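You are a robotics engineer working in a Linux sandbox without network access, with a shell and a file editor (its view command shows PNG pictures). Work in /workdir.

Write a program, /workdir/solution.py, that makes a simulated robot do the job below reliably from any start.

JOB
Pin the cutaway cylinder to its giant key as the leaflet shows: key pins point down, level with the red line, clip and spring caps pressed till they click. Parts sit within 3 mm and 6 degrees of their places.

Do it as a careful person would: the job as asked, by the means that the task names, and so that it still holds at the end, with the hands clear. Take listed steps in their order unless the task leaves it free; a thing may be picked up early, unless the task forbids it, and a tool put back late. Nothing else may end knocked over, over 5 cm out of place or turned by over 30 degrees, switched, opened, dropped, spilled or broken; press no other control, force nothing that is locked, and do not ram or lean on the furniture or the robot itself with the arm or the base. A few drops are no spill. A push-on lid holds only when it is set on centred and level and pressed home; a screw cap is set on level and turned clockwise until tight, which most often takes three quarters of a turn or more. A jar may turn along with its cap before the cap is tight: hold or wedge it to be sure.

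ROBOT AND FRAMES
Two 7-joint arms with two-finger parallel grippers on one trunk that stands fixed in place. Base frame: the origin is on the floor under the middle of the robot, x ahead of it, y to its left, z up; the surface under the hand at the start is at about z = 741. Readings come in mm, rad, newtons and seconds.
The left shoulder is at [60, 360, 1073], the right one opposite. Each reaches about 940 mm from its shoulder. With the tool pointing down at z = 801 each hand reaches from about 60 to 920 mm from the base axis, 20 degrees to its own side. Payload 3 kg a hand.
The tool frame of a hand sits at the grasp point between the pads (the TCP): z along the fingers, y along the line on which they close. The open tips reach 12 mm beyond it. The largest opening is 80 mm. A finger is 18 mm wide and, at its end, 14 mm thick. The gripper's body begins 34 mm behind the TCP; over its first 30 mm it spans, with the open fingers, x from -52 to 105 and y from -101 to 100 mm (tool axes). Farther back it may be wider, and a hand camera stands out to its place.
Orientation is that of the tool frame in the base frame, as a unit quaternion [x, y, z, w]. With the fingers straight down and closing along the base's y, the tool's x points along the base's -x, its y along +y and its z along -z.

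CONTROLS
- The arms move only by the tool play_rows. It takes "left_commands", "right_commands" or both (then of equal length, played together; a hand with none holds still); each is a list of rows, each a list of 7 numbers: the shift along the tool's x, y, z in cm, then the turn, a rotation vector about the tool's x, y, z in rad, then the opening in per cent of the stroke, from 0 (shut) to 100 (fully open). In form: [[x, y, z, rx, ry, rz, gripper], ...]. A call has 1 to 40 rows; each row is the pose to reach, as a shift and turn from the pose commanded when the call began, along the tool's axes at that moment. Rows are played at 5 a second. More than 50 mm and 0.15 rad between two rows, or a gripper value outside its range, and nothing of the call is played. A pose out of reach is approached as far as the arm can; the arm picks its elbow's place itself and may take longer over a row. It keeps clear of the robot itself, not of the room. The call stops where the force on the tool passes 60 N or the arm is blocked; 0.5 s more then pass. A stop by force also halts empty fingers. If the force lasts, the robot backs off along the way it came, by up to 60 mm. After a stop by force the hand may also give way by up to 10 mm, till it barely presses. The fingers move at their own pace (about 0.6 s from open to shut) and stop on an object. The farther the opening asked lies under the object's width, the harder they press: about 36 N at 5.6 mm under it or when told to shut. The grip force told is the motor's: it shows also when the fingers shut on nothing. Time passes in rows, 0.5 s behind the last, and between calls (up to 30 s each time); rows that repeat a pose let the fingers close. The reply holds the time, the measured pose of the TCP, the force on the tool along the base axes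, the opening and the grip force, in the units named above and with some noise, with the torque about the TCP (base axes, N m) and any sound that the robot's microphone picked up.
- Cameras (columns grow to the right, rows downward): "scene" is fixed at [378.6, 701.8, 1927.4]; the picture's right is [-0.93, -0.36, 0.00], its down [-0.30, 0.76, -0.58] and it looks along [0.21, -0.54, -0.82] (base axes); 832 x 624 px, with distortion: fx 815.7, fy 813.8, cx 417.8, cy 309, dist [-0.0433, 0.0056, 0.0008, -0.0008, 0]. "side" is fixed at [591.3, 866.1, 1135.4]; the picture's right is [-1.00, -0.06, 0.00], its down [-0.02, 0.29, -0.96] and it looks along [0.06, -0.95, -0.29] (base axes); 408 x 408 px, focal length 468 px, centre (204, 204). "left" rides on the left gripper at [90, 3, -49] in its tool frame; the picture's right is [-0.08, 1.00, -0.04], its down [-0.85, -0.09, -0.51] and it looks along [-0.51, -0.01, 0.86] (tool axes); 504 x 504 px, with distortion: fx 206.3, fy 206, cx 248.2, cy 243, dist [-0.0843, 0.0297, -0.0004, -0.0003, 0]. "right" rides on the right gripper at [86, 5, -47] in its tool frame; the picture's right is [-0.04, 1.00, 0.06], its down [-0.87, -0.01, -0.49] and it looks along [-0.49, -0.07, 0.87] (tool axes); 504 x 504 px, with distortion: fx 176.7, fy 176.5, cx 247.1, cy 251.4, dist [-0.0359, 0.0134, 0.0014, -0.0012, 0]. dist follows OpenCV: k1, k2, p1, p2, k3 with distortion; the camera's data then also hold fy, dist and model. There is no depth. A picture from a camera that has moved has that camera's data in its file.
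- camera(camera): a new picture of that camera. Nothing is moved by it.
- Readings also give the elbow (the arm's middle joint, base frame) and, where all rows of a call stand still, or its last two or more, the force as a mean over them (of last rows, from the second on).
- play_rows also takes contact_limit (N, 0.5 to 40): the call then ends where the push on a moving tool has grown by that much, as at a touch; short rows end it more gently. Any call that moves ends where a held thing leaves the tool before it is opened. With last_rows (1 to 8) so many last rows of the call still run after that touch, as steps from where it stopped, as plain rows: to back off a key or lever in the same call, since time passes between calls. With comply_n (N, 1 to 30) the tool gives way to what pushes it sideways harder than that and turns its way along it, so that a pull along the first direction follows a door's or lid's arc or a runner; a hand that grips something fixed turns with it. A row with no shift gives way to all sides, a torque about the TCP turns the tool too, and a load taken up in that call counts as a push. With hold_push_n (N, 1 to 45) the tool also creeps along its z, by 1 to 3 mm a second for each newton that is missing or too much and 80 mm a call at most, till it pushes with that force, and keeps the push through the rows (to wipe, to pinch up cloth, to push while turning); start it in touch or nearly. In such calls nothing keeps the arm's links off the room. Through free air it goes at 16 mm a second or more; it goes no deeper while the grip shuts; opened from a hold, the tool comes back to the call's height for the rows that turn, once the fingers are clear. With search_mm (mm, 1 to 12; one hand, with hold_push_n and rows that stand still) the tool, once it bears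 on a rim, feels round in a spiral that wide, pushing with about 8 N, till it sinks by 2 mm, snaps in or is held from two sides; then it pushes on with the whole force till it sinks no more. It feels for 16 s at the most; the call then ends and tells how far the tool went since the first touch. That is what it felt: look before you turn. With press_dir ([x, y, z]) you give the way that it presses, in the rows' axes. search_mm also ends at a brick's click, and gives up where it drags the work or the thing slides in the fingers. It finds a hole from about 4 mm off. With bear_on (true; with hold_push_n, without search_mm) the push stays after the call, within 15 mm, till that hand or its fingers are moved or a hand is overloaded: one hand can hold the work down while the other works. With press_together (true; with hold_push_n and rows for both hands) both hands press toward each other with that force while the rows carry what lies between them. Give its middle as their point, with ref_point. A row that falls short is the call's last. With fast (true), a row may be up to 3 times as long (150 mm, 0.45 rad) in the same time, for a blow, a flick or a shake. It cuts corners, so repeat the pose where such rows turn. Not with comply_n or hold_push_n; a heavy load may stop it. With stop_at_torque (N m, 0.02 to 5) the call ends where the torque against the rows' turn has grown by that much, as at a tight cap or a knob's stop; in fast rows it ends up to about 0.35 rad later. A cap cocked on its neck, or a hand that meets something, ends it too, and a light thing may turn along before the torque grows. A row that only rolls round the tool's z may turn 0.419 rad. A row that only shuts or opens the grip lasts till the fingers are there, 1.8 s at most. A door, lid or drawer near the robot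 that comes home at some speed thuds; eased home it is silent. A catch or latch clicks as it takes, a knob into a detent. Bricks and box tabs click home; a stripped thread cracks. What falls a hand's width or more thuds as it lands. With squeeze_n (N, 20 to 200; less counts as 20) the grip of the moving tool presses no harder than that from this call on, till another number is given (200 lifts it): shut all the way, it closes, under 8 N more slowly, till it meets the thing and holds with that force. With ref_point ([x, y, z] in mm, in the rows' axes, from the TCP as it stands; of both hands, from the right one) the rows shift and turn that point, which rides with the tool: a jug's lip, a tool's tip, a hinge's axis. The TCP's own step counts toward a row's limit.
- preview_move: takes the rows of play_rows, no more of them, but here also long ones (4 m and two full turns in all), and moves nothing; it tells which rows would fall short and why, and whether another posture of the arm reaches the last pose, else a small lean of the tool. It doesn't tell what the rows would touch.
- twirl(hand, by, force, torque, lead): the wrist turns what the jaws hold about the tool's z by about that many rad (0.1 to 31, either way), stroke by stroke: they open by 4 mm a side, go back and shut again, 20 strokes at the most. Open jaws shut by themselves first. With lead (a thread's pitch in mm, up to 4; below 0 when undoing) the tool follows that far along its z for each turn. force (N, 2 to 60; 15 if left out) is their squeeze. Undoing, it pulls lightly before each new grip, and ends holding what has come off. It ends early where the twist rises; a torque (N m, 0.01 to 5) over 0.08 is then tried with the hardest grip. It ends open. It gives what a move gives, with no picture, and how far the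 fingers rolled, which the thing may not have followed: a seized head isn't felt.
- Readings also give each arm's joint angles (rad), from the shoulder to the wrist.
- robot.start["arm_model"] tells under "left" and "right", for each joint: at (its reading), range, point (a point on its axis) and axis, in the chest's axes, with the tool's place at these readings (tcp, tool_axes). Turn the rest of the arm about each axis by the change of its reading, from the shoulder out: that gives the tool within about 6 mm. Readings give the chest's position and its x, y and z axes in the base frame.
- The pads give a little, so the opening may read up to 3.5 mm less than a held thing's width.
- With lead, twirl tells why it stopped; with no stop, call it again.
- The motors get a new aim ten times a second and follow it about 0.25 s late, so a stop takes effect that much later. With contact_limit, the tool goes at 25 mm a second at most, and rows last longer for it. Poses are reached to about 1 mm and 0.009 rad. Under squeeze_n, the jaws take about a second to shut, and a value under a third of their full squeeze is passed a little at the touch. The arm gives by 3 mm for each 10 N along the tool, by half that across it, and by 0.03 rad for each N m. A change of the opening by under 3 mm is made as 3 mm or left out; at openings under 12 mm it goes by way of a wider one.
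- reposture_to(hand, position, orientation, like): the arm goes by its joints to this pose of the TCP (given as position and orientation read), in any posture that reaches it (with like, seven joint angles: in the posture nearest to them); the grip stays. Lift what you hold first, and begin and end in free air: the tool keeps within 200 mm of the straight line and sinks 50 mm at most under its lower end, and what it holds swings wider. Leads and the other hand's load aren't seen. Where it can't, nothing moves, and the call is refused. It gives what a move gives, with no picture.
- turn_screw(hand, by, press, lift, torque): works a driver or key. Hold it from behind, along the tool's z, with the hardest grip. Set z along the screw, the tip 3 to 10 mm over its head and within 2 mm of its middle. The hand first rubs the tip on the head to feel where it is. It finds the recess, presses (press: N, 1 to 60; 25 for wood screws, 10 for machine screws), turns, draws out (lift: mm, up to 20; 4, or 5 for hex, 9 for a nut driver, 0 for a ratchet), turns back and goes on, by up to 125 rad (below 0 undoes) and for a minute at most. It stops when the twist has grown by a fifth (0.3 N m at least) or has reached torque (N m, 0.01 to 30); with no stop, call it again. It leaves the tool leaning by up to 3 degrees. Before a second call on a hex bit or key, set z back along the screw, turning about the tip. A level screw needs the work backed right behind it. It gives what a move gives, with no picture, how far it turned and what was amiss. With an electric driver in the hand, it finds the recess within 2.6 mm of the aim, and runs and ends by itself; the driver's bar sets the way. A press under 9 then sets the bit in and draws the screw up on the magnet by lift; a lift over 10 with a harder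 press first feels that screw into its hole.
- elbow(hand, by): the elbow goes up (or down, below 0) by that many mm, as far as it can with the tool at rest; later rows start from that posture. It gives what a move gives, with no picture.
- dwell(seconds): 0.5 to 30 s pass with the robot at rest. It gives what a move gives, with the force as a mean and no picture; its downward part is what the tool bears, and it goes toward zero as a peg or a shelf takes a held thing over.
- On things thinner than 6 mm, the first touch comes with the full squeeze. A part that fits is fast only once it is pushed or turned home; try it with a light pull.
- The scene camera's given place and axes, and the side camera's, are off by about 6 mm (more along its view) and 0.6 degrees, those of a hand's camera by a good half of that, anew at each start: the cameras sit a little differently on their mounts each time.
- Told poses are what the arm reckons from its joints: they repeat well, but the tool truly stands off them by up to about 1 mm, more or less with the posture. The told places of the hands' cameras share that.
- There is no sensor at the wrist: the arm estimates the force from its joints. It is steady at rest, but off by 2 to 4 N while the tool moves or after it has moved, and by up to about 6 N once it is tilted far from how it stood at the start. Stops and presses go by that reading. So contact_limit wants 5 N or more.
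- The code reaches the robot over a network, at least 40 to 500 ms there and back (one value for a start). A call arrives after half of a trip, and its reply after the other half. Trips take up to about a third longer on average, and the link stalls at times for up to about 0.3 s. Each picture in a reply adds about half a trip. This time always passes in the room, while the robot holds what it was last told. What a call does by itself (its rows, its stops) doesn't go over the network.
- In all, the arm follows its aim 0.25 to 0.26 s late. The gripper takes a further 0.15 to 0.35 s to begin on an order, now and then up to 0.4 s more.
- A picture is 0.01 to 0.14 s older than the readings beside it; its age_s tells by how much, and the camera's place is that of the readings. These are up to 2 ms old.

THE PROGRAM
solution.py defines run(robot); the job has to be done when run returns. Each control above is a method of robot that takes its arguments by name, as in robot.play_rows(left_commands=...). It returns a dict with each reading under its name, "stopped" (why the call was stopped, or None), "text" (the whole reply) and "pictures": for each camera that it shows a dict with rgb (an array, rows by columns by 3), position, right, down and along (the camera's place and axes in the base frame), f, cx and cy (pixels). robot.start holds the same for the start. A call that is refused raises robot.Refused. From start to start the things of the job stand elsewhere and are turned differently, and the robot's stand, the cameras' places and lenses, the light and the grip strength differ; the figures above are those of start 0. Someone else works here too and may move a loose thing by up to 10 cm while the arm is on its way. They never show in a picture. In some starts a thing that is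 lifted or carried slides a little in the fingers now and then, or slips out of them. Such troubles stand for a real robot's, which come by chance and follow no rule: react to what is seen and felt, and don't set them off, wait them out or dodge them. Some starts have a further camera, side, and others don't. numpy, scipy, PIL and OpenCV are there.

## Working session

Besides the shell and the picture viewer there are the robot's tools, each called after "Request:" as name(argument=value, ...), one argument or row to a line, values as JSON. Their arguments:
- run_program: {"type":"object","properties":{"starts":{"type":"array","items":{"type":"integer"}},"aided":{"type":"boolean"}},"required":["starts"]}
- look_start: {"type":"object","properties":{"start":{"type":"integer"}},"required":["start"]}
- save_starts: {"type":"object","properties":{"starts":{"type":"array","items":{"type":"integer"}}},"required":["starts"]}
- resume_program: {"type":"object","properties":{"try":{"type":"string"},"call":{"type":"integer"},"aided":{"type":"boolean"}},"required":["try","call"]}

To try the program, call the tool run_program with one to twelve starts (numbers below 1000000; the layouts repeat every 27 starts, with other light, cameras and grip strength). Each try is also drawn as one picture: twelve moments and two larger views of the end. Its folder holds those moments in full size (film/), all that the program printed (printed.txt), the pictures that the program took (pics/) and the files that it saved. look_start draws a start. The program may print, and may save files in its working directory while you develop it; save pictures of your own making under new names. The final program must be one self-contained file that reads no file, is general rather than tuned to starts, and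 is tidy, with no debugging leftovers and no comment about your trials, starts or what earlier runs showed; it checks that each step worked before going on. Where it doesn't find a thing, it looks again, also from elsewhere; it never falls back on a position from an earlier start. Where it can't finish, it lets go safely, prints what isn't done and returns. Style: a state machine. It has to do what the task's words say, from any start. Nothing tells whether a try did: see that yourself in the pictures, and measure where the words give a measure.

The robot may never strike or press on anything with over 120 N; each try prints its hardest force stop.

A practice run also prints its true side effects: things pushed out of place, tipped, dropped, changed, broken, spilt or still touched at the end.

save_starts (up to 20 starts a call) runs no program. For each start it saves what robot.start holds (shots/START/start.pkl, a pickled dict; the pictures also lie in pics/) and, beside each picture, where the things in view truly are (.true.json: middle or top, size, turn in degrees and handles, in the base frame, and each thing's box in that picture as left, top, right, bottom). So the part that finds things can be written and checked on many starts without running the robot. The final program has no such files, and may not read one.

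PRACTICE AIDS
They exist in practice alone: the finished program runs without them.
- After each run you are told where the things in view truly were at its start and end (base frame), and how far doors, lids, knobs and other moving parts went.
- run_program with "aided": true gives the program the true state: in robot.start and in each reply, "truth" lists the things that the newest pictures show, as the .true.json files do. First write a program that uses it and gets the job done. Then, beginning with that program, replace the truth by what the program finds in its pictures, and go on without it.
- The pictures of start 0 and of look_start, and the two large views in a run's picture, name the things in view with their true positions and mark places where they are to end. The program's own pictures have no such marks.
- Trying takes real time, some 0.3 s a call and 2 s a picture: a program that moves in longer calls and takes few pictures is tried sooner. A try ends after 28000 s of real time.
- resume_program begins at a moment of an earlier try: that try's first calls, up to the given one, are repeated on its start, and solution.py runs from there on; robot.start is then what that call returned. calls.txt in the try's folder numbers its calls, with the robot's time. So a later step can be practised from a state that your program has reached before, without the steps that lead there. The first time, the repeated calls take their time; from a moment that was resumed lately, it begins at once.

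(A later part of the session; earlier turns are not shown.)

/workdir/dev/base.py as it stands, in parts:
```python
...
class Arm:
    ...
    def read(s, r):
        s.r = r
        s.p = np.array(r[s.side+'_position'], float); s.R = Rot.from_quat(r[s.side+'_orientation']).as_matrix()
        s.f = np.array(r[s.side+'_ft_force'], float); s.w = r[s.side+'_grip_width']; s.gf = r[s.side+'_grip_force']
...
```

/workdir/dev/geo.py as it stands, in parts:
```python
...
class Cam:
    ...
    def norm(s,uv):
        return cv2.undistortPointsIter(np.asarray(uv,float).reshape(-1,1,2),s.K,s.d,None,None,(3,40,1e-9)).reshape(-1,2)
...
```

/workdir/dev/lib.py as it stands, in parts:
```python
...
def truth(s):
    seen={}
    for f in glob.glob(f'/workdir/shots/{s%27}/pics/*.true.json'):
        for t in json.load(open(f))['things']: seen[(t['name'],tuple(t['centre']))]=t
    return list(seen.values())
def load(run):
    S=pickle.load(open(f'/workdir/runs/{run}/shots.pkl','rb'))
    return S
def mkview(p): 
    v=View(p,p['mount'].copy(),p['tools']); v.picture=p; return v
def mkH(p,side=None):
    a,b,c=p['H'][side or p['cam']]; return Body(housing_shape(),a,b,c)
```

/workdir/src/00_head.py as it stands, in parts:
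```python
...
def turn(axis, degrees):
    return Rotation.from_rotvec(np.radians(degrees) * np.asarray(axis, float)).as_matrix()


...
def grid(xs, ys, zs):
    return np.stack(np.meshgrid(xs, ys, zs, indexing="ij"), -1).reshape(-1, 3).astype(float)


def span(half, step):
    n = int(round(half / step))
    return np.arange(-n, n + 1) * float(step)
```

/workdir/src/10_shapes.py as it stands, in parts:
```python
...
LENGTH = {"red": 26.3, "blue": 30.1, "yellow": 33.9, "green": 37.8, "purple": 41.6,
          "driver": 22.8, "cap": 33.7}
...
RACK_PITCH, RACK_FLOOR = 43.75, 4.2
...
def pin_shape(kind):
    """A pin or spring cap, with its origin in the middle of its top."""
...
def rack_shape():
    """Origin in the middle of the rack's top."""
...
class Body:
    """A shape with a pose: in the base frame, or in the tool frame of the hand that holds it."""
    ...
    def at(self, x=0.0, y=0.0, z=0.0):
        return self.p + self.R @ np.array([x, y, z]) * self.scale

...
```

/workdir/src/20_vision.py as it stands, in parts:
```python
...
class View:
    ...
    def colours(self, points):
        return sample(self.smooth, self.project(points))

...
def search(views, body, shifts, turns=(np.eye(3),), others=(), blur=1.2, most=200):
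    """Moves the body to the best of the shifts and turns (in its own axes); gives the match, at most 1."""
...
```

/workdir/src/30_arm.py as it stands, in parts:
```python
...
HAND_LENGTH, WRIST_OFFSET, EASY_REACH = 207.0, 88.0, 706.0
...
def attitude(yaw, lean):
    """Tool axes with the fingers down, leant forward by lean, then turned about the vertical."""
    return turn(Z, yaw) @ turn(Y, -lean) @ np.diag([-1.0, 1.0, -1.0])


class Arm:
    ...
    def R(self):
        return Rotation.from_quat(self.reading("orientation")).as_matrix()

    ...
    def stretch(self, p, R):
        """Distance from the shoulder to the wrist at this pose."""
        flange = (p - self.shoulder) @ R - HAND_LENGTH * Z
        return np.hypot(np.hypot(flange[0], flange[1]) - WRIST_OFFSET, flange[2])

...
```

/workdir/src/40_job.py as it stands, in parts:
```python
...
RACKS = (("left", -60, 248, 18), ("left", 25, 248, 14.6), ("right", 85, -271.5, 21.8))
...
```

```bash
cd /workdir && cat src/40_job.py dev/hook.py dev/mk.sh dev/e4.py dev/lib.py dev/mont.py
```

```text
# ---------------------------------------------------------------- the job

RACKS = (("left", -60, 248, 18), ("left", 25, 248, 14.6), ("right", 85, -271.5, 21.8))
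KEY_HOME, CLIP_HOME = (-80, -314, 35.6), (111, 220, 30.6)


class Job:
    def __init__(self, robot):
        self.robot = robot
        readings = dict(robot.start)
        self.left, self.right = Arm(robot, "left", readings), Arm(robot, "right", readings)
        self.arms = {"left": self.left, "right": self.right}
        self.housing = {}

    def look(self, arm):
        picture = self.robot.camera(camera=arm.side)["pictures"][arm.side]
        view = View(picture, arm.mount, {a.side: (a.p, a.R, a.width) for a in self.arms.values()})
        view.picture = picture
        return view

    def look_from(self, arm, frame, place, yaw, lean):
        R = attitude(frame.yaw + yaw, lean)
        arm.move((arm.within_reach(frame.p + turn(Z, frame.yaw) @ place, R), R))
        return self.look(arm)

    def park(self, arm):
        arm.move(np.r_[arm.p[:2], max(arm.p[2], 950)], (np.array([560.0, arm.sign * 360, 1000]), attitude(0, 10)))

    def find_housing(self):
        self.park(self.right)
        self.left.move((np.array([640.0, 20, 990]), attitude(0, 10)))
        view = self.look(self.left)
        H = Body(housing_shape(), [750, 0, 741])
        score = search([view], H, grid(span(120, 3), span(180, 3), span(12, 12)), [turn(Z, a) for a in span(16, 4)], most=100)
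        print("coarse", score, H.p, H.yaw)
        return H

    def calibrate(self, arm, rough):
        k = arm.sign
        H = Body(rough.shape, rough.p, rough.R, rough.scale)
        views = [self.look_from(arm, rough, (x, k * y, z), -k * yaw, lean) for x, y, z, yaw, lean in
                 ((-25, 20, 185, -20, 12), (-65, 0, 135, 0, 35), (-20, -25, 180, 15, 12), (-5, 70, 180, 50, 8), (-10, 135, 135, 75, 25))]
        mean = View({**views[-1].picture, "rgb": np.mean([v.picture["rgb"] for v in views], 0)}, arm.mount, {})
        pads = Body(hand_shape(arm.width), arm.p, arm.R)
        s1 = search([mean], pads, grid(span(10, 1), span(10, 1), span(10, 1)))
        arm.mount[:3], pads.p = (arm.p - pads.p) @ mean.axes, arm.p
        s2 = search(views, H, grid(span(16, 2), span(10, 2), span(16, 2)), [turn(Z, a) for a in span(4.5, 1.5)], blur=2.0, most=120)
        fit([*views, mean], {H: (10, 10, 10, 0, 0, 3, 0.04), pads: (0,) * 6}, reaches=(6, 4, 3, 2, 1.5, 1.5),
            calibrate=True, only={mean: [pads], **{v: [H] for v in views}})
        print("calib", arm.side, s1, s2, H.p, H.yaw, H.scale, H.support, pads.support, arm.mount)
        self.housing[arm] = H


import pickle
np.set_printoptions(precision=2, suppress=True, linewidth=200)
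SHOTS = []
JOB = []
VERBOSE = [False]
_look = Job.look
def _look2(self, arm):
    import sys
    v = _look(self, arm); JOB[:] = [self]
    f = sys._getframe(1); names = []
    while f and len(names) < 3:
        names.append(f.f_code.co_name); f = f.f_back
    SHOTS.append({**v.picture, 'cam': arm.side, 'tools': v.tools, 'mount': arm.mount.copy(), 'tag': '/'.join(names),
                  'H': {a.side: (h.p.copy(), h.R.copy(), h.scale) for a, h in self.housing.items()}})
    if VERBOSE[0]: print('  shot', len(SHOTS) - 1, arm.side)
    return v
Job.look = _look2
_play = Arm.play
def _play2(self, poses, **o):
    goal = poses[-1]
    r = _play(self, poses, **o)
    extra = [l for l in r['text'].split('\n') if not l.startswith(('left_', 'right_', 'chest', 'clock', 'left joints', 'right joints', 'truth'))]
    extra = [l.replace("the force on the tool changed by as much as was asked; the commanded pose now lies on the row's line, as far along as the tool got", 'TOUCH') for l in extra]
    if VERBOSE[0] or extra:
        H = JOB[0].housing.get(self) if JOB else None; loc = (self.p - H.p) @ H.R if H else self.p
        print(f"  [{r['clock']}] {self.side[0]} at", loc, 'err', self.p - goal[0], np.degrees(rotvec(self.R @ goal[1].T)), 'f', self.force, 'w', self.width, self.reading('grip_force'), o or '', *extra)
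    return r
Arm.play = _play2
def run(robot):
    import contextlib
    try:
        with open('log.txt', 'w', buffering=1) as f, contextlib.redirect_stdout(f):
            main(robot)
    finally:
        pickle.dump(SHOTS, open('shots.pkl', 'wb'))
cd /workdir; cat src/*.py dev/hook.py dev/$1.py > solution.py; python3 -m py_compile solution.py
def main(robot):
    J=Job(robot);L,R=J.left,J.right
    H=J.find_housing()
    J.calibrate(L,H); H=J.housing[L]
    J.park(L);J.calibrate(R,H);J.park(R)
    VERBOSE[0]=True
    V=[J.look_from(L,H,pl,yaw,lean) for pl,yaw,lean in(((80,190,125),10,20),((80,255,115),-50,30))]
    c=Body(clip_shape(),H.p+H.R@CLIP_HOME,H.R,H.scale); cr=Body(holder_shape(),c.p,H.R,H.scale)
    sc=search(V,c,grid(span(8,1),span(8,1),span(4,1)),others=[cr]);cr.p=c.p
    fit(V,{c:(3,3,3,1,2,1)},[cr]);print('clip',(c.p-H.p)@H.R,c.support)
    A=attitude(H.yaw,30)
    g=c.at(-6.5,0,21.5)-A@[-9,0,11.5]
    L.opening=24;L.move((g-A@Z*25,A));L.move(g-A@Z*5,step=10);L.move(g,step=2);L.settle(g,A,.3)
    L.set_opening(0);L.play([(L.aim,L.aim_R)]*2)
    held=Body(c.shape,(c.p-L.p)@L.R,A.T@H.R,c.scale,'left');held.p[1]=0
    L.move(g+Z*10,step=3,rest=0);L.move(g+Z*60,step=15);J.look(L)
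    T=lambda y,h:H.at(0,y,AXIS+h)-A@held.p
    L.move(T(130,130))
    J.look_from(R,H,(-20,-70,200),75,40)
    J.park(R)
    L.move(T(100,55));L.move(T(GROOVE_Y+.3,48),step=8);L.settle(T(GROOVE_Y+.3,48),A,.3);J.look(L)
    L.move(T(GROOVE_Y,36),step=3,contact_limit=6)
    L.move(T(GROOVE_Y,22),step=2,contact_limit=6);J.look(L)
    L.set_opening(16);J.look(L)
    L.move(L.p-A@Z*30);L.opening=80;L.move(L.p-A@Z*20);J.look(L)
    J.look_from(L,H,(-10,140,135),-75,25)
    B=attitude(H.yaw-90,15)
    P=lambda z:H.at(0,END+1.2,AXIS+CLIP_TOP+z)-B@[-9,0,11.5]
    L.opening=0;L.move((P(40)+H.R@Y*15,B),P(32));L.settle(P(32),B,.3)
    L.move(P(-3),step=3,contact_limit=6);J.look(L)
    L.play([(L.aim,L.aim_R)]*10,hold_push_n=20,press_dir=list(-Z@B))
    L.play([(L.aim,L.aim_R)]*10,hold_push_n=45,press_dir=list(-Z@B))
    L.move(P(20)+H.R@Y*10);L.opening=80
    J.look_from(L,H,(-10,140,135),-75,25)
    J.park(L)
    HL=H;H=J.housing[R]
    V=[J.look_from(R,H,pl,yaw,lean) for pl,yaw,lean in(((-75,-250,130),0,8),((-130,-250,80),0,38),((-90,-320,110),15,15))]
    key=Body(key_shape(('red','green','blue','purple','yellow')),H.p+H.R@KEY_HOME,H.R,H.scale); cr=Body(cradle_shape(),key.p,H.R,H.scale)
    sc=search(V,key,grid(span(8,1),span(8,1),span(4,1)),others=[cr]);cr.p=key.p
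    fit(V,{key:(3,3,3,1,1,1)},[cr]);print('key',(key.p-H.p)@H.R,key.support)
    A=attitude(key.yaw+90,30);g=key.at(0,-35,4)
    R.opening=30;R.move((g+Z*60,A));R.move(g+Z*5,step=15,rest=0);R.move(g,step=3);R.settle(g,A,.3)
    R.set_opening(0);R.play([(R.aim,R.aim_R)]*2)
    held=Body(key.shape,(key.p-R.p)@R.R,attitude(90,30).T,key.scale,'right');held.p[1]=0
    R.move(g+Z*35,step=7)
    def pose(y,dx=0):
        A=H.R@held.R.T
        return H.at(dx,-END-KEY_TIP+y,KEYWAY_Z)-A@held.p,A
    p,A=pose(-12);R.move((p+Z*22,A),p,step=20);R.settle(p,A,.3)
    v1=J.look(R);v2=J.look_from(L,HL,(-105,-70,115),-22,32);v2.slack=1.5
    p0,R0=held.p.copy(),held.R.copy();h0=H.p.copy()
    fit([v1,v2],{H:(.5,.5,.5,0,0,.1),held:(.1,3,3,3,.05,.05)})
    print('held',held.support,H.support,(H.p-h0)@H.R,(held.p-p0)@R0,np.degrees(rotvec(R0.T@held.R)))
    L.move(L.p+[-30,150,50])
    tip=lambda:(R.p+R.R@held.at(0,KEY_TIP,0)-H.at(0,-END,KEYWAY_Z))@H.R
    for dx in (0,.7,-.7,1.4,-1.4,2.1,-2.1):
        R.move(pose(-3,dx),step=4);print('tip',tip())
        for i in range(3):
            e=tip()-[dx,-3,0]
            if abs(e[0])<.2:break
            R.trim=R.trim-H.R@e;R.move(pose(-3,dx));print('tip',tip())
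        R.move(pose(8,dx),step=1.5,contact_limit=6);print('TIP',tip())
        if tip()[1]>4:break
    else: return
    for y in (25,60,100,140,150):
        R.move(pose(y,dx),step=5,contact_limit=12);print('TIP',tip())
    R.set_opening(24);R.move(R.p-A@Z*50);R.opening=80;J.look_from(R,H,(-70,-60,130),10,30)
    J.park(R)
import sys,glob,pickle,json,time
sys.path.insert(0,'/workdir/dev')
for f in sorted(glob.glob('/workdir/src/*.py')): exec(compile(open(f).read(),f,'exec'))
from mont import mont
from PIL import Image, ImageDraw
np.set_printoptions(precision=2,suppress=True,linewidth=200)
def tool_of(p,start):
    cam=p['cam'];q=start['pictures'][cam]
    M=lambda p:np.array([p['right'],p['down'],p['along']]).T
    T=M(p)@M(q).T; u,_,vt=np.linalg.svd(T);T=u@vt
    return {cam:(p['position']+T@(np.array(start[cam+'_position'])-q['position']),T@Rotation.from_quat(start[cam+'_orientation']).as_matrix(),80.)}
def overlay(view,bodies,others=(),z=3,pad=15,size=None):
    pts=[]
    for b in bodies:
        P,W=view.edges(b); P=P[view.sees(P,[*bodies,*others],b)]; pts.append(view.project(P))
    pts=np.vstack(pts)
    if not len(pts): return Image.new('RGB',(50,50))
    lo=np.maximum(pts.min(0).astype(int)-pad,0);hi=pts.max(0).astype(int)+pad
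    im=np.clip(view.rgb[lo[1]:hi[1],lo[0]:hi[0]]*1.3,0,255).astype(np.uint8)
    if size: z=min(size[0]/im.shape[1],size[1]/im.shape[0])
    im=Image.fromarray(cv2.resize(im,None,fx=z,fy=z,interpolation=cv2.INTER_CUBIC));d=ImageDraw.Draw(im)
    for u,v in (pts-lo+.5)*z-.5: d.rectangle([round(u-.5),round(v-.5),round(u+.5),round(v+.5)],fill=(0,255,255))
    return im.rotate(180) if view.rgb.shape[0]==584 else im
def ortho(view,o,eu,ev,ur,vr,res=5,grid=10,gain=1.3):
    import geo
    class C: rgb=view.rgb; proj=staticmethod(view.project)
    return geo.ortho(C,o,eu,ev,ur,vr,res,grid,gain)
def truth(s):
    seen={}
    for f in glob.glob(f'/workdir/shots/{s%27}/pics/*.true.json'):
        for t in json.load(open(f))['things']: seen[(t['name'],tuple(t['centre']))]=t
    return list(seen.values())
def load(run):
    S=pickle.load(open(f'/workdir/runs/{run}/shots.pkl','rb'))
    return S
def mkview(p): 
    v=View(p,p['mount'].copy(),p['tools']); v.picture=p; return v
def mkH(p,side=None):
    a,b,c=p['H'][side or p['cam']]; return Body(housing_shape(),a,b,c)
import sys,pickle,numpy as np
from PIL import Image, ImageDraw
def mont(ims,out,cols=2,scale=2,labels=None):
    ims=[Image.fromarray(i) if isinstance(i,np.ndarray) else i for i in ims]
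    ims=[i.resize((int(i.width*scale),int(i.height*scale)),Image.BICUBIC) for i in ims]
    w=max(i.width for i in ims);h=max(i.height for i in ims)
    W=Image.new('RGB',(w*min(cols,len(ims)),h*((len(ims)+cols-1)//cols)))
    for k,i in enumerate(ims):
        W.paste(i,(w*(k%cols),h*(k//cols)))
        if labels: ImageDraw.Draw(W).text((w*(k%cols)+3,h*(k//cols)+3),str(labels[k]),fill=(255,255,0))
    W.save(out)
if __name__=='__main__':
    S=pickle.load(open(sys.argv[1]+'/shots.pkl','rb'))
    idx=eval(sys.argv[2]); cols=int(sys.argv[3]); sc=float(sys.argv[4])
    ims=[S[i]['rgb'][::-1,::-1][60:] if S[i]['cam'] in('left','right') else S[i]['rgb'] for i in idx]
    if len(sys.argv)>5:
        x0,y0,x1,y1=eval(sys.argv[5]); ims=[i[y0:y1,x0:x1] for i in ims]
    mont([np.ascontiguousarray(i) for i in ims],'v/m.png',cols,sc,[f"{i} {S[i]['tag']}" for i in idx])
```

View /workdir/start0/pics/000_scene.png

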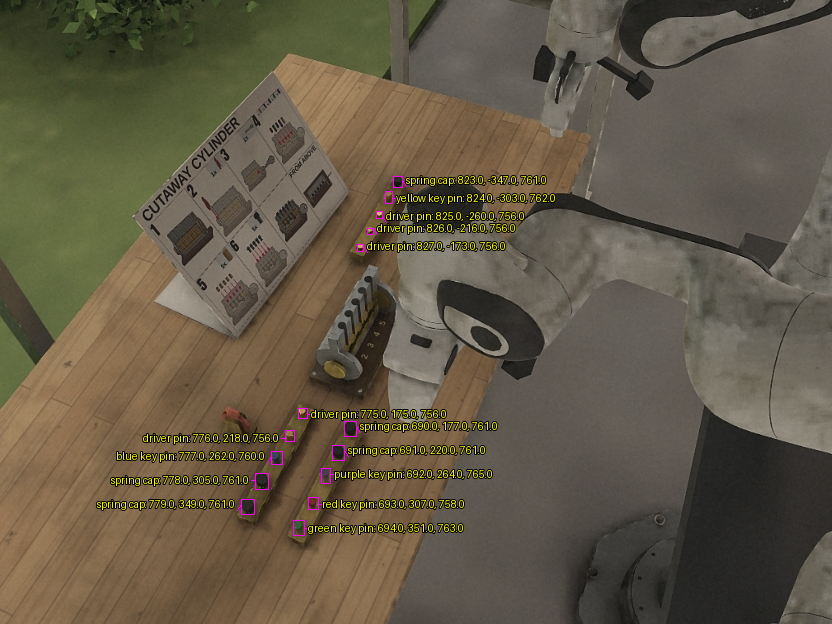

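```bash
cd /workdir && ls runs runs/008_start12 runs/008_start12/film && cat runs/008_start12/log.txt | cut -c1-220 | head -80
```

```text
runs:
003_start3
004_start0
005_start12
005_start4
006_start0
006_start1
006_start2
007_start0
007_start14
007_start19
007_start6
008_start12

runs/008_start12:
calls.txt
film
film.png
log.txt
pics
printed.txt
shots.pkl
solution.py

runs/008_start12/film:
00_0s.png
01_12s.png
02_29s.png
03_42s.png
04_54s.png
05_72s.png
06_83s.png
07_102s.png
08_115s.png
09_129s.png
10_154s.png
11_164s.png
coarse 0.7238915761311849 [762. -69. 741.] -4.0
calib left 0.9360655830019996 0.6960072187943892 [766.02 -65.55 738.49] -5.172180556555969 1.0076460618825598 0.833710407239819 1.0 [ 2.64 -0.24  2.5  -0.    0.01  0.  ]
calib right 0.9542291732061476 0.7361648020691145 [764.99 -66.48 738.56] -5.653170464461975 1.0041014001145603 0.8895958083832335 1.0 [-1.99 -5.37 -1.65 -0.02  0.01  0.  ]
  [36.8] l at [ 79.78 189.92 123.91] err [-0.22 -0.06 -1.09] [ 0.35  0.07 -0.23] f [-0.3 -0.8 -1.1] w 80.0 0.1 
  shot 11 left
  [39.7] l at [ 80.24 255.83 115.11] err [0.32 0.8  0.11] [ 0.02  0.03 -0.08] f [-0.6 -2.5  1.2] w 80.0 0.1 
  shot 12 left
clip [111.45 219.78  30.81] 0.698019801980198
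  [42.3] l at [ 78.5  220.73  79.61] err [-0.27  0.77  0.04] [-0.21  0.07 -0.23] f [ 0.6 -0.5  0.4] w 24.5 0.1 
  [43.5] l at [ 88.75 220.65  61.41] err [-0.03  0.67 -0.84] [-0.18  0.18 -0.34] f [-0.6 -0.3 -0.1] w 24.5 0.0 
  [44.9] l at [ 91.36 220.59  57.61] err [ 0.08  0.6  -0.31] [-0.18  0.18 -0.34] f [-1.  -0.4  0.2] w 24.5 0.0 
  [45.9] l at [ 91.46 220.6   57.81] err [ 0.26  1.2  -0.43] [-0.18  0.07 -0.34] f [-1.  -0.4  0.2] w 24.5 0.0 
  [46.9] l at [ 91.05 219.65  57.91] err [-0.05  0.9  -0.44] [-0.18  0.07 -0.34] f [-0.2 -0.3 -0.5] w 24.5 0.1 
  [47.9] l at [ 91.05 219.65  57.81] err [-0.37  0.6  -0.55] [-0.18  0.07 -0.34] f [-0.2 -0.3 -0.5] w 24.5 0.0 
  [48.9] l at [ 91.64 219.81  57.71] err [-0.09  0.4  -0.76] [-0.21  0.07 -0.23] f [ 0.4  0.2 -0.1] w 24.5 0.1 
  [50.5] l at [ 91.46 219.49  59.21] err [-0.29  0.1   0.74] [-0.11  0.07  0.28] f [ 0.4 -2.5  1.4] w 5.1 37.5 
  [51.5] l at [ 91.46 219.49  59.21] err [-0.29  0.1   0.74] [-0.11  0.07  0.28] f [ 0.5 -2.9  1.7] w 5.1 37.9 
  [52.9] l at [ 91.48 220.4   68.01] err [-0.19  1.   -0.46] [-0.21  0.21  0.25] f [-0.2 -0.4 -1.6] w 5.1 37.9 
  [54.5] l at [ 91.54 219.8  118.31] err [-0.19  0.4  -0.16] [-0.22  0.07  0.25] f [-0.7 -0.2 -1.3] w 5.1 38.1 
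  shot 13 left
  [56.4] l at [-20.15 131.37 216.91] err [-0.09  0.39 -0.61] [-0.21  0.21  0.25] f [ 0.6 -1.3 -0.6] w 5.1 37.6 
  [59.4] r at [-18.85 -68.31 199.34] err [-0.29  0.86 -0.59] [-0.07  0.08 -0.26] f [-0.7  1.5 -1.7] w 80.0 0.0 
  shot 14 right
  [62.9] r at [-175.25 -312.61  261.14] err [-0.2 -0.3 -0.3] [0.11 0.02 0.01] f [-0.4  1.5 -1.8] w 80.0 0.1 
  [64.2] l at [-20.11 101.05 142.31] err [-0.07  0.29  0.37] [-0.19  0.07  0.14] f [-0.9 -0.1 -0.5] w 5.1 37.8 
  [65.7] l at [-19.87  82.8  135.01] err [0.2  0.56 0.12] [-0.21  0.18  0.24] f [0.  0.8 0.2] w 5.1 38.0 
  [66.6] l at [-19.87  82.8  134.81] err [0.4  1.12 0.04] [-0.21  0.18  0.24] f [0.  0.9 0.3] w 5.1 38.2 
  [67.6] l at [-20.65  81.42 135.01] err [-0.29  0.38  0.16] [-0.21  0.18  0.24] f [1.1 0.7 0. ] w 5.1 38.3 
  [68.6] l at [-19.68  81.81 134.61] err [ 0.01 -0.07 -0.13] [-0.21  0.18  0.24] f [0.5 0.1 0.2] w 5.1 38.2 
  [69.6] l at [-19.98  82.89 134.91] err [ 0.11  0.59 -0.11] [-0.21  0.18  0.24] f [-0.2 -1.1  0.2] w 5.1 38.0 
  shot 15 left
  [71.6] l at [-19.86  82.7  122.61] err [ 0.24  0.69 -0.31] [-0.19  0.18  0.13] f [ 0.3 -0.5  0.6] w 5.1 38.6 {'contact_limit': 6}
  [73.7] l at [-19.42  82.34 115.81] err [0.64 0.29 6.99] [-0.11 -0.63  0.17] f [ 1.8 -0.9  0.9] w 5.1 37.6 {'contact_limit': 6} stopped in row 8 (left hand): TOUCH
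  shot 16 left
  [75.5] l at [-20.31  82.16 115.01] err [-0.9 -0.1 -0.8] [0.13 0.47 0.03] f [ 0.6  0.6 -0.6] w 16.1 0.0 
  shot 17 left
  [76.6] l at [-35.74  81.76 141.21] err [-0.46 -0.35  0.22] [ 0.17  0.69 -0.08] f [ 0.   0.6 -0.2] w 16.1 0.1 
  [78.1] l at [-46.12  82.23 158.41] err [-0.34  0.5  -0.12] [ 0.17  0.58 -0.08] f [ 0.3 -1.1 -0.4] w 79.6 0.0 
  shot 18 left
  [81.3] l at [-10.66 140.86 135.01] err [-0.58  0.92  0.01] [ 0.04  0.49 -0.13] f [-0.5 -1.4  1.8] w 79.6 0.0 
  shot 19 left
  [83.0] l at [ -0.54  91.17 137.11] err [-0.55 -0.05 -0.95] [ 0.32  0.85 -0.09] f [-0.1 -1.1  0.1] w 0.0 29.7 
  [84.0] l at [ -0.36  91.39 138.31] err [-0.9  0.1 -0.7] [ 0.39  0.76 -0.08] f [-0.1 -1.5  0. ] w 0.0 29.0 
  [85.0] l at [  0.43  91.46 138.21] err [-0.45  0.25 -0.55] [ 0.32  0.85 -0.09] f [-0.3 -0.1  0.6] w 0.0 29.2 
  [86.0] l at [  0.52  91.57 138.31] err [ 0.1  0.5 -0.3] [ 0.39  0.76 -0.08] f [-0.3 -0.1  0.5] w 0.0 29.5 
  [87.0] l at [ -0.26  91.4  138.31] err [-0.15  0.65 -0.05] [ 0.39  0.76 -0.08] f [-0.2  0.3  0.4] w 0.0 29.4 
  [90.2] l at [ -0.03  91.02 108.21] err [0.05 0.25 5.12] [ 0.32  0.85 -0.09] f [ 0.8 -0.6  2.2] w 0.0 29.7 {'contact_limit': 6} stopped in row 13 (left hand): TOUCH
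  shot 20 left
  [93.0] l at [ -0.28  91.6  106.71] err [-0.2  0.6 -1.5] [-0.41 -0.24 -0.12] f [-9.8  3.1 19.8] w 0.0 29.1 {'hold_push_n': 20, 'press_dir': [np.float64(0.25881904510252074), np.float64(0.0), np.float64(0.965925826289068
  [95.5] l at [ -0.28  91.6  106.51] err [ 0.   0.  -0.2] [-0.5  -0.15 -0.06] f [-17.4   6.9  44.2] w 0.0 29.3 {'hold_push_n': 45, 'press_dir': [np.float64(0.25881904510252074), np.float64(0.0), np.float64(0.965925826289
  [96.7] l at [ -0.18 100.45  99.11] err [ -0.25  -0.81 -26.86] [0.99 0.31 0.19] f [ 0.4 -0.6 -0.2] w 0.0 29.8 
  [98.1] l at [-10.35 140.69 135.11] err [-0.28  0.72  0.11] [ 0.02 -0.19  0.18] f [-0.2 -3.3  1.2] w 80.0 0.2 
  shot 21 left
  [102.0] l at [-244.8   405.84  261.01] err [-1.2  0.7 -0.5] [-0.13 -0.1   0.22] f [ 0.8  0.2 -0.6] w 80.0 0.2 
  [104.2] r at [ -74.89 -249.41  129.14] err [ 0.17  0.57 -0.86] [ 0.05 -0.04  0.02] f [-0.4  0.5 -1.7] w 80.0 0.1 
  shot 22 right
  [106.7] r at [-130.16 -249.36   79.54] err [-0.1   0.66 -0.46] [ 0.09 -0.11  0.11] f [-0.2  1.1 -1. ] w 80.0 0.0 
  shot 23 right
  [108.7] r at [ -89.62 -319.81  109.54] err [ 0.39  0.16 -0.46] [ 0.38 -0.19  0.19] f [ 0.   1.5 -0.7] w 80.0 0.1 
  shot 24 right
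key [ -80.03 -314.03   35.43] 0.8278335724533716
  [112.2] r at [ -80.4  -349.04   99.44] err [-0.23  0.15 -0.03] [0.2  0.01 0.11] f [-1.2  2.3 -0.8] w 30.2 0.1 
  [113.5] r at [ -79.93 -348.69   43.74] err [ 0.27  0.45 -0.73] [0.22 0.03 0.03] f [ 0.   0.4 -0.8] w 30.2 0.1 
  [114.8] r at [ -79.85 -348.48   38.74] err [ 0.37  0.65 -0.73] [0.22 0.03 0.03] f [-0.1  1.  -1.4] w 30.2 0.1 
  [115.7] r at [ -79.73 -349.68   39.84] err [ 0.74  0.11 -0.35] [0.22 0.03 0.03] f [ 0.   1.5 -1.1] w 30.2 0.2 
  [116.7] r at [ -81.1  -349.11   39.74] err [-0.18  0.26 -0.08] [0.22 0.03 0.03] f [ 0.   1.3 -1.5] w 30.2 0.1 
  [117.7] r at [ -80.03 -348.7    38.94] err [-0.01  0.71 -0.6 ] [0.22 0.03 0.03] f [-0.4  1.1 -1. ] w 30.2 0.0 
  [118.7] r at [ -79.54 -349.56   39.64] err [ 0.56  0.27 -0.43] [0.22 0.03 0.03] f [-0.5  2.3 -1.8] w 30.2 0.1 
  [120.5] r at [ -79.65 -349.47   39.54] err [ 0.46  0.37 -0.53] [0.22 0.03 0.03] f [-0.4  2.3 -1.9] w 4.8 37.8 
  [121.5] r at [ -79.55 -349.46   39.54] err [ 0.56  0.37 -0.53] [0.22 0.03 0.03] f [-0.6  2.1 -1.9] w 4.8 37.9 
  [123.5] r at [ -79.85 -349.49   74.64] err [ 0.26  0.37 -0.43] [ 0.12 -0.07  0.09] f [-0.1  1.8 -3.1] w 4.8 38.3 
  [125.9] r at [   0.05 -269.43   54.14] err [ 0.12  0.74 -0.4 ] [ 0.12 -0.07 -0.07] f [ 1.   1.4 -3. ] w 4.8 37.9 
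  [126.9] r at [   0.46 -270.49   55.04] err [0.55 0.37 0.09] [ 0.12 -0.07 -0.07] f [ 0.3  1.9 -2.7] w 4.8 37.7 
  [127.9] r at [  -0.59 -270.09   54.54] err [-0.03  0.51  0.09] [ 0.12 -0.07 -0.07] f [ 0.4  2.  -2.8] w 4.8 38.3 
  [128.9] r at [  -0.59 -270.09   54.24] err [-0.61  0.64 -0.22] [ 0.12 -0.07 -0.07] f [ 0.3  1.9 -2.8] w 4.8 38.2 
  [129.9] r at [   1.09 -270.83   54.84] err [ 0.42 -0.12  0.08] [ 0.12 -0.07 -0.07] f [ 0.   1.7 -2.5] w 4.8 37.8 
  shot 25 right
  [134.6] l at [-104.41  -69.24  116.41] err [0.66 0.7  1.41] [-0.11 -0.22  0.08] f [ 0.8 -1.1  0.9] w 80.0 0.1 
  shot 26 left
held 0.7692307692307693 0.8938356164383562 [0.03 0.41 0.11] [-0.01 -0.51 -0.42] [-0.31  0.    0.01]
```

```bash
cd /workdir && cat dev/e3.py && python3 dev/mont.py runs/007_start0 "[1,6,7,8,9,21,22,23,12]" 3 1.0
```

```text
def main(robot):
    J=Job(robot);L,R=J.left,J.right
    H=J.find_housing()
    J.calibrate(L,H); H=J.housing[L]
    for pl,yaw,lean in(((-35,205,100),0,12),((-35,295,100),0,12),((45,295,100),0,15),((45,205,100),0,15),((90,200,115),10,22),((80,250,110),-50,30),((-90,250,75),0,35)):
        J.look_from(L,H,pl,yaw,lean)
    J.park(L)
    J.calibrate(R,H); H=J.housing[R]
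    for pl,yaw,lean in(((-75,-230,125),0,8),((-130,-250,80),0,38),((-90,-320,110),15,15),((85,-315,95),0,18),((85,-225,95),0,18),((60,-270,75),0,35)):
        J.look_from(R,H,pl,yaw,lean)
    if abs(robot.start['left_position'][0]-538.6)>0.2: return
    VERBOSE[0]=True
    for lean,x in ((15,5),(30,5)):
        A=attitude(H.yaw+10,lean)
        edge=A@[9,0,12]
        p=H.at(x,-12.5,TOP+6)-edge
        R.move(R.p*[1,1,0]+Z*(p[2]+20),(p+20*Z,A),p);R.settle(p,A)
        print('goal',(p-H.p)@H.R,'touch expected at',((p-H.p)@H.R)[2]-6*H.scale)
        R.move(p-3*Z,step=1);R.move(p,step=1)
        J.look(R)
        R.set_opening(0)
        r=R.move(p-14*Z,step=1,contact_limit=5);print(r['text'])
        R.play([(R.aim,R.aim_R)]*3)
        R.move(R.aim+Z*0.5,rest=2);R.move(R.aim+Z*0.5,rest=2);R.move(R.aim+Z*0.5,rest=2)
        R.move((p,A))
        R.move(p-14*Z,step=4,contact_limit=5)
        R.play([(R.aim,R.aim_R)]*3)
        R.move((p,A))
        for d in (7,8,9,10,11,13): R.move(p-d*Z,rest=2)
        R.move((p,A))
        R.set_opening(26)
```

View /workdir/v/m.png

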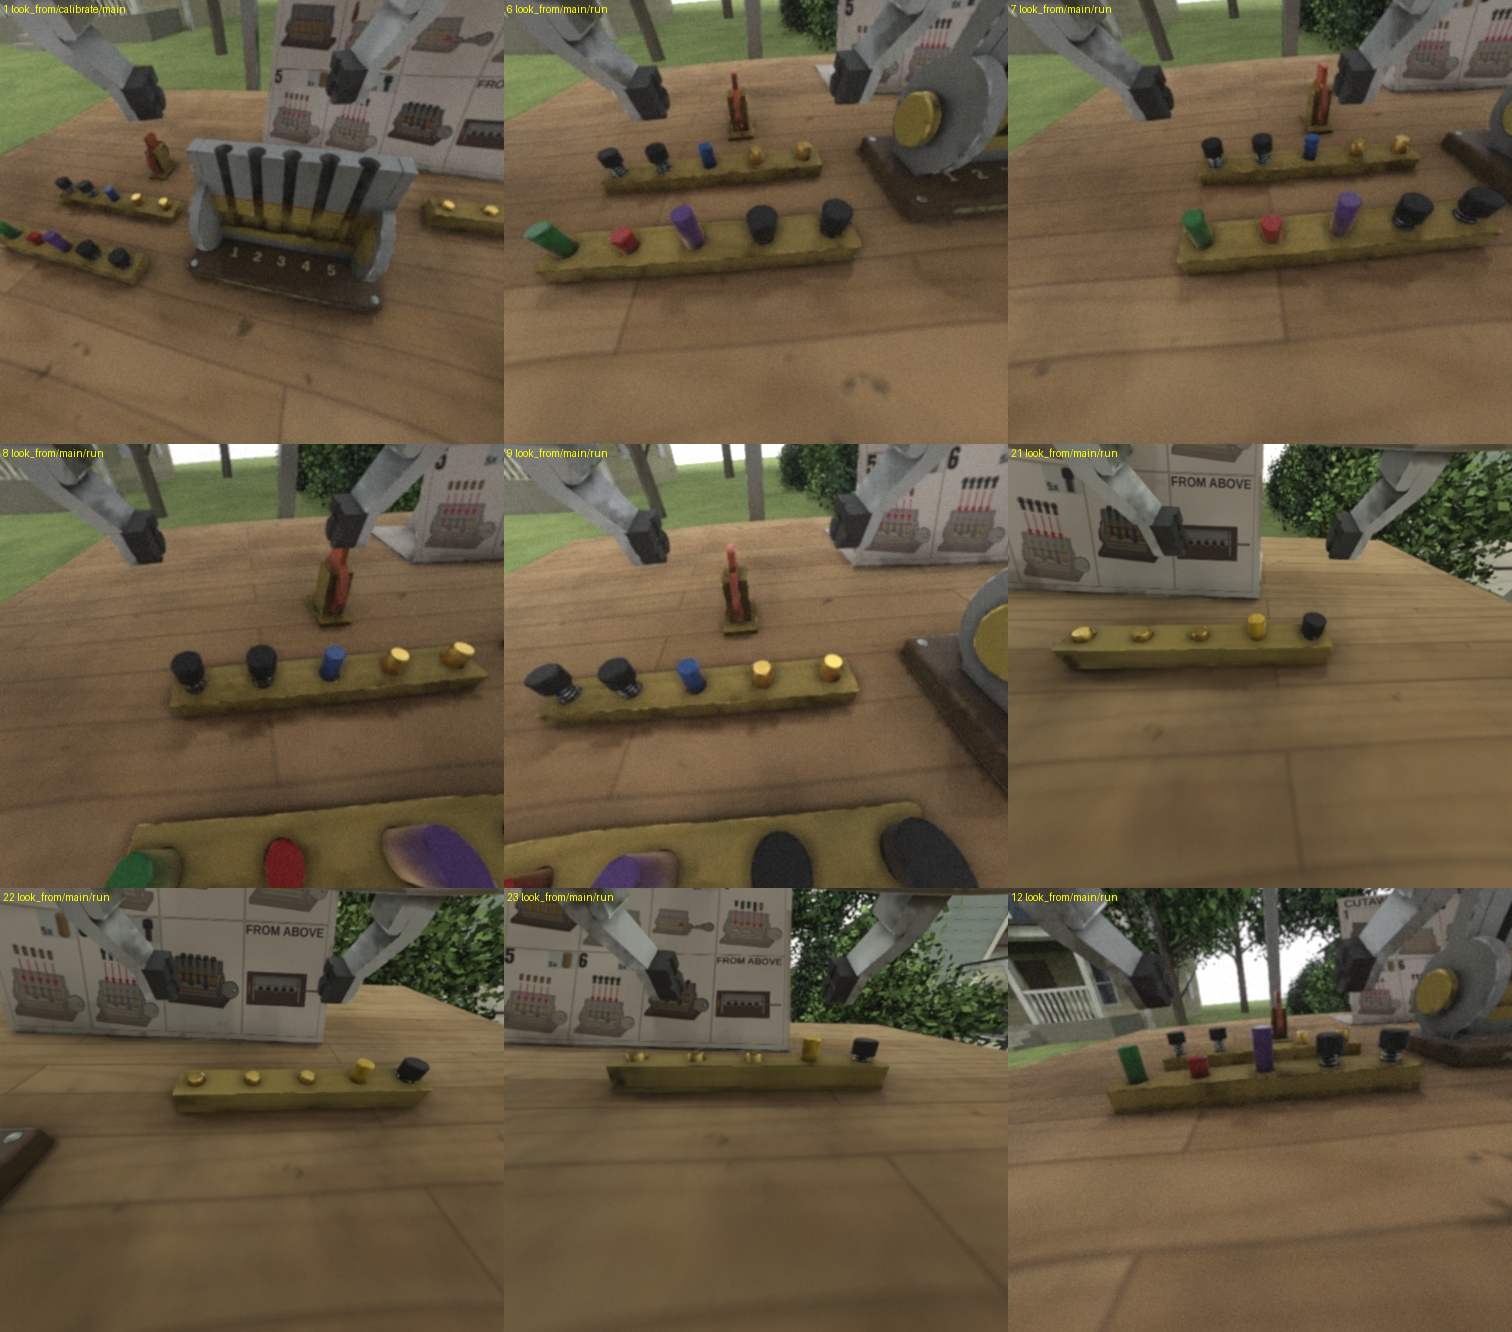

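```bash
cd /workdir && cat > /tmp/t1.py <<'EOF'
exec(open('dev/lib.py').read())
def kind_of(n): return 'cap' if 'cap' in n else n.split()[0]
for run in ('007_start0','007_start6','007_start14','007_start19'):
    S=load(run); s=int(run.split('start')[1]); T=[t for t in truth(s) if 'pin' in t['name'] or 'cap' in t['name']]
    print(run)
    for (side,x,y,top),idx in zip(RACKS,((6,7),(8,9),(21,22))):
        V=[mkview(S[i]) for i in idx]; H=mkH(S[idx[0]])
        r=Body(rack_shape(),H.p+H.R@[x,y,top*H.scale],H.R,H.scale)
        sc=search(V,r,grid(span(8,1),span(8,1),[0]))
        for j in range(5):
            foot=r.at(0,(j-2)*RACK_PITCH,RACK_FLOOR-top)
            t=min(T,key=lambda t:np.linalg.norm(np.array(t['centre'])[:2]-foot[:2])); k=kind_of(t['name'])
            out=[]
            for kk in LENGTH:
                b=Body(pin_shape(kk),foot+Z*LENGTH[kk]*H.scale,H.R,H.scale)
                out.append(search(V,b,grid(span(2,.5),span(1.5,.5),[0]),others=[r]))
                if kk==k:
                    pts=b.p+grid(span(3,1.5),span(3,1.5),[0,-2])
                    c=np.median(np.vstack([v.colours(pts) for v in V]),0); d=(b.p-t['centre'])[:2]
            print('  ',side[0],j,k.ljust(7),np.array(out),list(LENGTH)[int(np.argmax(out))]==k,c.round(),(c/c.sum()),d)
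EOF
python3 /tmp/t1.py
```

```text
007_start0
   l 0 cap     [0.21 0.26 0.34 0.27 0.19 0.23 0.63] True [49. 50. 49.] [0.33 0.34 0.33] [-1.04  0.21]
   l 1 cap     [0.22 0.23 0.35 0.35 0.19 0.28 0.75] True [47. 47. 48.] [0.33 0.33 0.34] [-1.44  0.76]
   l 2 purple  [0.35 0.49 0.44 0.47 0.71 0.22 0.08] True [ 90.  71. 114.] [0.33 0.26 0.41] [-1.36 -0.2 ]
   l 3 red     [0.66 0.43 0.17 0.19 0.17 0.51 0.12] True [149.  68.  68.] [0.52 0.24 0.24] [-0.77  0.32]
   l 4 green   [0.37 0.44 0.5  0.72 0.46 0.32 0.16] True [ 60. 109.  69.] [0.25 0.46 0.29] [-0.68 -0.14]
   l 0 driver  [0.51 0.2  0.21 0.16 0.15 0.75 0.01] True [262. 231. 131.] [0.42 0.37 0.21] [-0.09 -0.95]
   l 1 driver  [0.57 0.18 0.19 0.14 0.15 0.75 0.02] True [242. 207. 114.] [0.43 0.37 0.2 ] [-0.47  0.6 ]
   l 2 blue    [0.53 0.79 0.58 0.34 0.38 0.38 0.13] True [ 71.  89. 135.] [0.24 0.3  0.46] [-0.39 -0.36]
   l 3 cap     [0.24 0.26 0.38 0.36 0.2  0.39 0.77] True [49. 49. 49.] [0.33 0.33 0.33] [-1.3  0.2]
   l 4 cap     [0.25 0.24 0.39 0.27 0.16 0.32 0.76] True [47. 47. 48.] [0.33 0.33 0.34] [-1.2  -0.26]
   r 0 cap     [0.29 0.24 0.5  0.3  0.14 0.27 0.73] True [54. 54. 52.] [0.34 0.34 0.32] [-0.36 -0.17]
   r 1 yellow  [0.29 0.2  0.65 0.41 0.29 0.18 0.33] True [186. 157.  62.] [0.46 0.39 0.15] [-0.63 -0.56]
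   r 2 driver  [0.43 0.08 0.11 0.04 0.07 0.53 0.07] True [142. 120.  61.] [0.44 0.37 0.19] [-1.9   0.07]
   r 3 driver  [0.48 0.1  0.17 0.05 0.03 0.56 0.07] True [154. 132.  69.] [0.43 0.37 0.19] [-0.15  0.62]
   r 4 driver  [0.23 0.13 0.08 0.11 0.04 0.55 0.02] True [169. 145.  77.] [0.43 0.37 0.2 ] [-0.46 -0.28]
007_start6
   l 0 cap     [0.22 0.2  0.33 0.25 0.13 0.2  0.65] True [45. 43. 41.] [0.35 0.34 0.32] [-0.72  1.35]
   l 1 red     [0.71 0.62 0.25 0.2  0.22 0.47 0.14] True [133.  45.  50.] [0.58 0.2  0.22] [-1.48  0.6 ]
   l 2 yellow  [0.24 0.4  0.68 0.59 0.24 0.34 0.28] True [177. 131.  32.] [0.52 0.39 0.09] [-1.22  0.35]
   l 3 purple  [0.39 0.47 0.51 0.48 0.75 0.33 0.09] True [ 85.  62. 101.] [0.34 0.25 0.41] [-1.48  0.57]
   l 4 cap     [0.26 0.21 0.35 0.3  0.19 0.29 0.77] True [48. 47. 43.] [0.35 0.34 0.31] [-1.25 -0.18]
   l 0 driver  [0.57 0.27 0.24 0.22 0.16 0.76 0.01] True [203. 164.  80.] [0.45 0.37 0.18] [ 0.06 -0.19]
   l 1 driver  [ 0.57  0.15  0.19  0.17  0.11  0.72 -0.04] True [182. 146.  70.] [0.46 0.37 0.18] [0.34 0.06]
   l 2 driver  [ 0.5   0.23  0.23  0.22  0.15  0.63 -0.03] True [136. 106.  50.] [0.47 0.36 0.17] [-0.39  0.81]
   l 3 driver  [ 0.55  0.2   0.14  0.15  0.12  0.74 -0.  ] True [172. 137.  65.] [0.46 0.37 0.17] [-1.13  0.55]
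   l 4 driver  [0.47 0.24 0.2  0.21 0.16 0.64 0.01] True [139. 106.  46.] [0.48 0.36 0.16] [-1.37  0.33]
   r 0 cap     [0.31 0.29 0.41 0.29 0.19 0.31 0.75] True [50. 47. 49.] [0.34 0.32 0.34] [-2.62 -0.62]
   r 1 cap     [0.26 0.35 0.43 0.36 0.19 0.4  0.76] True [48. 47. 48.] [0.34 0.33 0.34] [-2.03 -0.65]
   r 2 green   [0.36 0.43 0.5  0.75 0.47 0.24 0.24] True [53. 87. 53.] [0.27 0.45 0.28] [-2.92 -1.15]
   r 3 cap     [0.22 0.28 0.4  0.38 0.16 0.42 0.76] True [46. 43. 45.] [0.34 0.32 0.33] [-2.8  -0.71]
   r 4 blue    [0.45 0.73 0.45 0.3  0.31 0.3  0.21] True [46. 64. 94.] [0.22 0.31 0.46] [-2.21 -1.74]
007_start14
   l 0 cap     [0.18 0.23 0.34 0.26 0.14 0.21 0.64] True [55. 51. 45.] [0.36 0.34 0.3 ] [0.15 0.19]
   l 1 cap     [0.19 0.24 0.38 0.31 0.17 0.22 0.73] True [51. 48. 43.] [0.36 0.34 0.3 ] [-0.17 -0.24]
   l 2 cap     [0.16 0.24 0.33 0.36 0.15 0.19 0.75] True [51. 48. 43.] [0.36 0.34 0.3 ] [-0.94  0.87]
   l 3 yellow  [0.18 0.29 0.67 0.47 0.24 0.18 0.22] True [180. 149.  56.] [0.47 0.39 0.15] [-0.25  0.36]
   l 4 cap     [0.24 0.23 0.36 0.28 0.15 0.31 0.71] True [53. 49. 44.] [0.36 0.34 0.3 ] [-0.6   0.52]
   l 0 driver  [ 0.46  0.19  0.22  0.17  0.15  0.77 -0.01] True [258. 228. 117.] [0.43 0.38 0.19] [-0.21 -0.66]
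   l 1 driver  [0.6  0.25 0.2  0.17 0.15 0.74 0.05] True [240. 205. 101.] [0.44 0.38 0.18] [-0.48  0.41]
   l 2 driver  [ 0.47  0.13  0.13  0.12  0.1   0.64 -0.01] True [182. 154.  75.] [0.44 0.37 0.18] [0.24 0.48]
   l 3 driver  [0.49 0.13 0.13 0.09 0.07 0.71 0.05] True [227. 193.  93.] [0.44 0.38 0.18] [-0.07  1.05]
   l 4 driver  [ 0.41  0.09  0.11  0.07  0.07  0.58 -0.03] True [161. 134.  65.] [0.45 0.37 0.18] [-0.38  0.62]
   r 0 blue    [0.28 0.74 0.47 0.24 0.3  0.4  0.2 ] True [67. 70. 95.] [0.29 0.3  0.41] [-1.14  0.46]
   r 1 red     [0.55 0.3  0.11 0.08 0.09 0.12 0.07] True [142.  66.  51.] [0.55 0.25 0.2 ] [-1.21  0.37]
   r 2 purple  [0.21 0.28 0.45 0.43 0.69 0.19 0.04] True [75. 51. 74.] [0.38 0.25 0.37] [-0.74 -0.26]
   r 3 green   [0.32 0.37 0.46 0.7  0.36 0.19 0.06] True [67. 85. 61.] [0.31 0.4  0.29] [-1.26  0.2 ]
   r 4 cap     [0.18 0.22 0.42 0.3  0.17 0.25 0.71] True [51. 44. 41.] [0.38 0.32 0.3 ] [-1.83  0.15]
007_start19
   l 0 purple  [0.4  0.42 0.48 0.53 0.72 0.36 0.09] True [90. 63. 94.] [0.36 0.26 0.38] [-0.87 -0.47]
   l 1 driver  [0.64 0.3  0.14 0.16 0.15 0.8  0.06] True [218. 161.  69.] [0.49 0.36 0.15] [-0.65 -0.06]
   l 2 cap     [0.27 0.3  0.38 0.43 0.25 0.29 0.79] True [56. 50. 47.] [0.37 0.33 0.31] [-0.93  0.41]
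   l 3 cap     [0.25 0.27 0.37 0.39 0.29 0.32 0.75] True [54. 47. 44.] [0.37 0.33 0.3 ] [-1.71 -0.18]
   l 4 green   [0.39 0.47 0.55 0.75 0.55 0.38 0.23] True [52. 97. 53.] [0.26 0.48 0.26] [-0.94  0.68]
   l 0 red     [0.77 0.53 0.3  0.31 0.23 0.51 0.05] True [163.  64.  55.] [0.58 0.23 0.2 ] [ 0.11 -0.93]
   l 1 cap     [0.27 0.28 0.35 0.39 0.22 0.37 0.79] True [60. 53. 50.] [0.37 0.33 0.31] [-1.57  0.58]
   l 2 driver  [ 0.55  0.27  0.28  0.25  0.19  0.74 -0.03] True [165. 121.  57.] [0.48 0.35 0.17] [-0.85 -0.06]
   l 3 cap     [0.32 0.29 0.37 0.4  0.25 0.42 0.8 ] True [58. 52. 49.] [0.37 0.33 0.31] [-1.13  0.4 ]
   l 4 driver  [ 0.61  0.21  0.21  0.18  0.15  0.75 -0.  ] True [175. 128.  52.] [0.49 0.36 0.15] [-0.86  0.32]
   r 0 driver  [0.45 0.17 0.1  0.07 0.04 0.6  0.11] True [182. 144.  56.] [0.48 0.38 0.15] [-0.92 -2.18]
   r 1 blue    [0.29 0.82 0.52 0.32 0.34 0.36 0.26] True [ 56.  73. 116.] [0.23 0.3  0.47] [-1.1  -0.17]
   r 2 cap     [0.2  0.25 0.37 0.35 0.16 0.31 0.81] True [50. 47. 43.] [0.36 0.34 0.31] [-1.01 -0.2 ]
   r 3 driver  [0.4  0.05 0.13 0.08 0.02 0.57 0.04] True [148. 115.  43.] [0.48 0.38 0.14] [-0.36 -0.9 ]
   r 4 yellow  [0.28 0.39 0.76 0.44 0.34 0.32 0.34] True [163. 124.  16.] [0.54 0.41 0.05] [-0.21 -0.43]
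```

```bash
cd /workdir && cat > /tmp/t2.py <<'EOF'
exec(open('dev/lib.py').read())
st=pickle.load(open('shots/0/start.pkl','rb'))
class Rb: start=st
A={s:Arm(Rb,s,dict(st)) for s in('left','right')}
print(st['arm_model']['left']['range'])
def need(arm,p,yaw):
    return next((l for l in range(0,60) if arm.stretch(p,attitude(yaw,l))<EASY_REACH),99)
for s in range(27):
    T=truth(s)
    h=[t for t in T if 'housing' in t['name'] or 'cylinder' in t['name']]
    if not h: print(s,'none');continue
    h=h[0]; yaw=(h['turn']+45)%90-45 if 'turn' in h else (list(h.items()))
    if s==0: print(h)
    if not isinstance(yaw,(int,float)): break
    p=np.r_[h['centre'][:2],741];R=turn(Z,yaw)
    out=[[need(A[side],p+R@[x,y+j*43.75,33],yaw) for j in(-2,2)] for side,x,y,top in RACKS]
    b=[[need(A[side],p+R@[0,-k*50,145],yaw-k*a) for a in(0,25,60)] for side,k in(('left',1),('right',-1))]
    print(s,p[:2],round(yaw,1),out,b)
EOF
python3 /tmp/t2.py
```

```text
[[-2.86234, 2.86234], [-1.72788, 1.72788], [-2.86234, 2.86234], [0.10472, 3.03687], [-2.86234, 2.86234], [-0.57596, 3.12414], [-3.64774, 2.07694]]
0 none
1 none
2 none
3 none
4 none
5 none
6 none
7 none
8 none
9 none
10 none
11 none
12 none
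13 none
14 none
15 none
16 none
17 none
18 none
19 none
20 none
21 none
22 none
23 none
24 none
25 none
26 none
```

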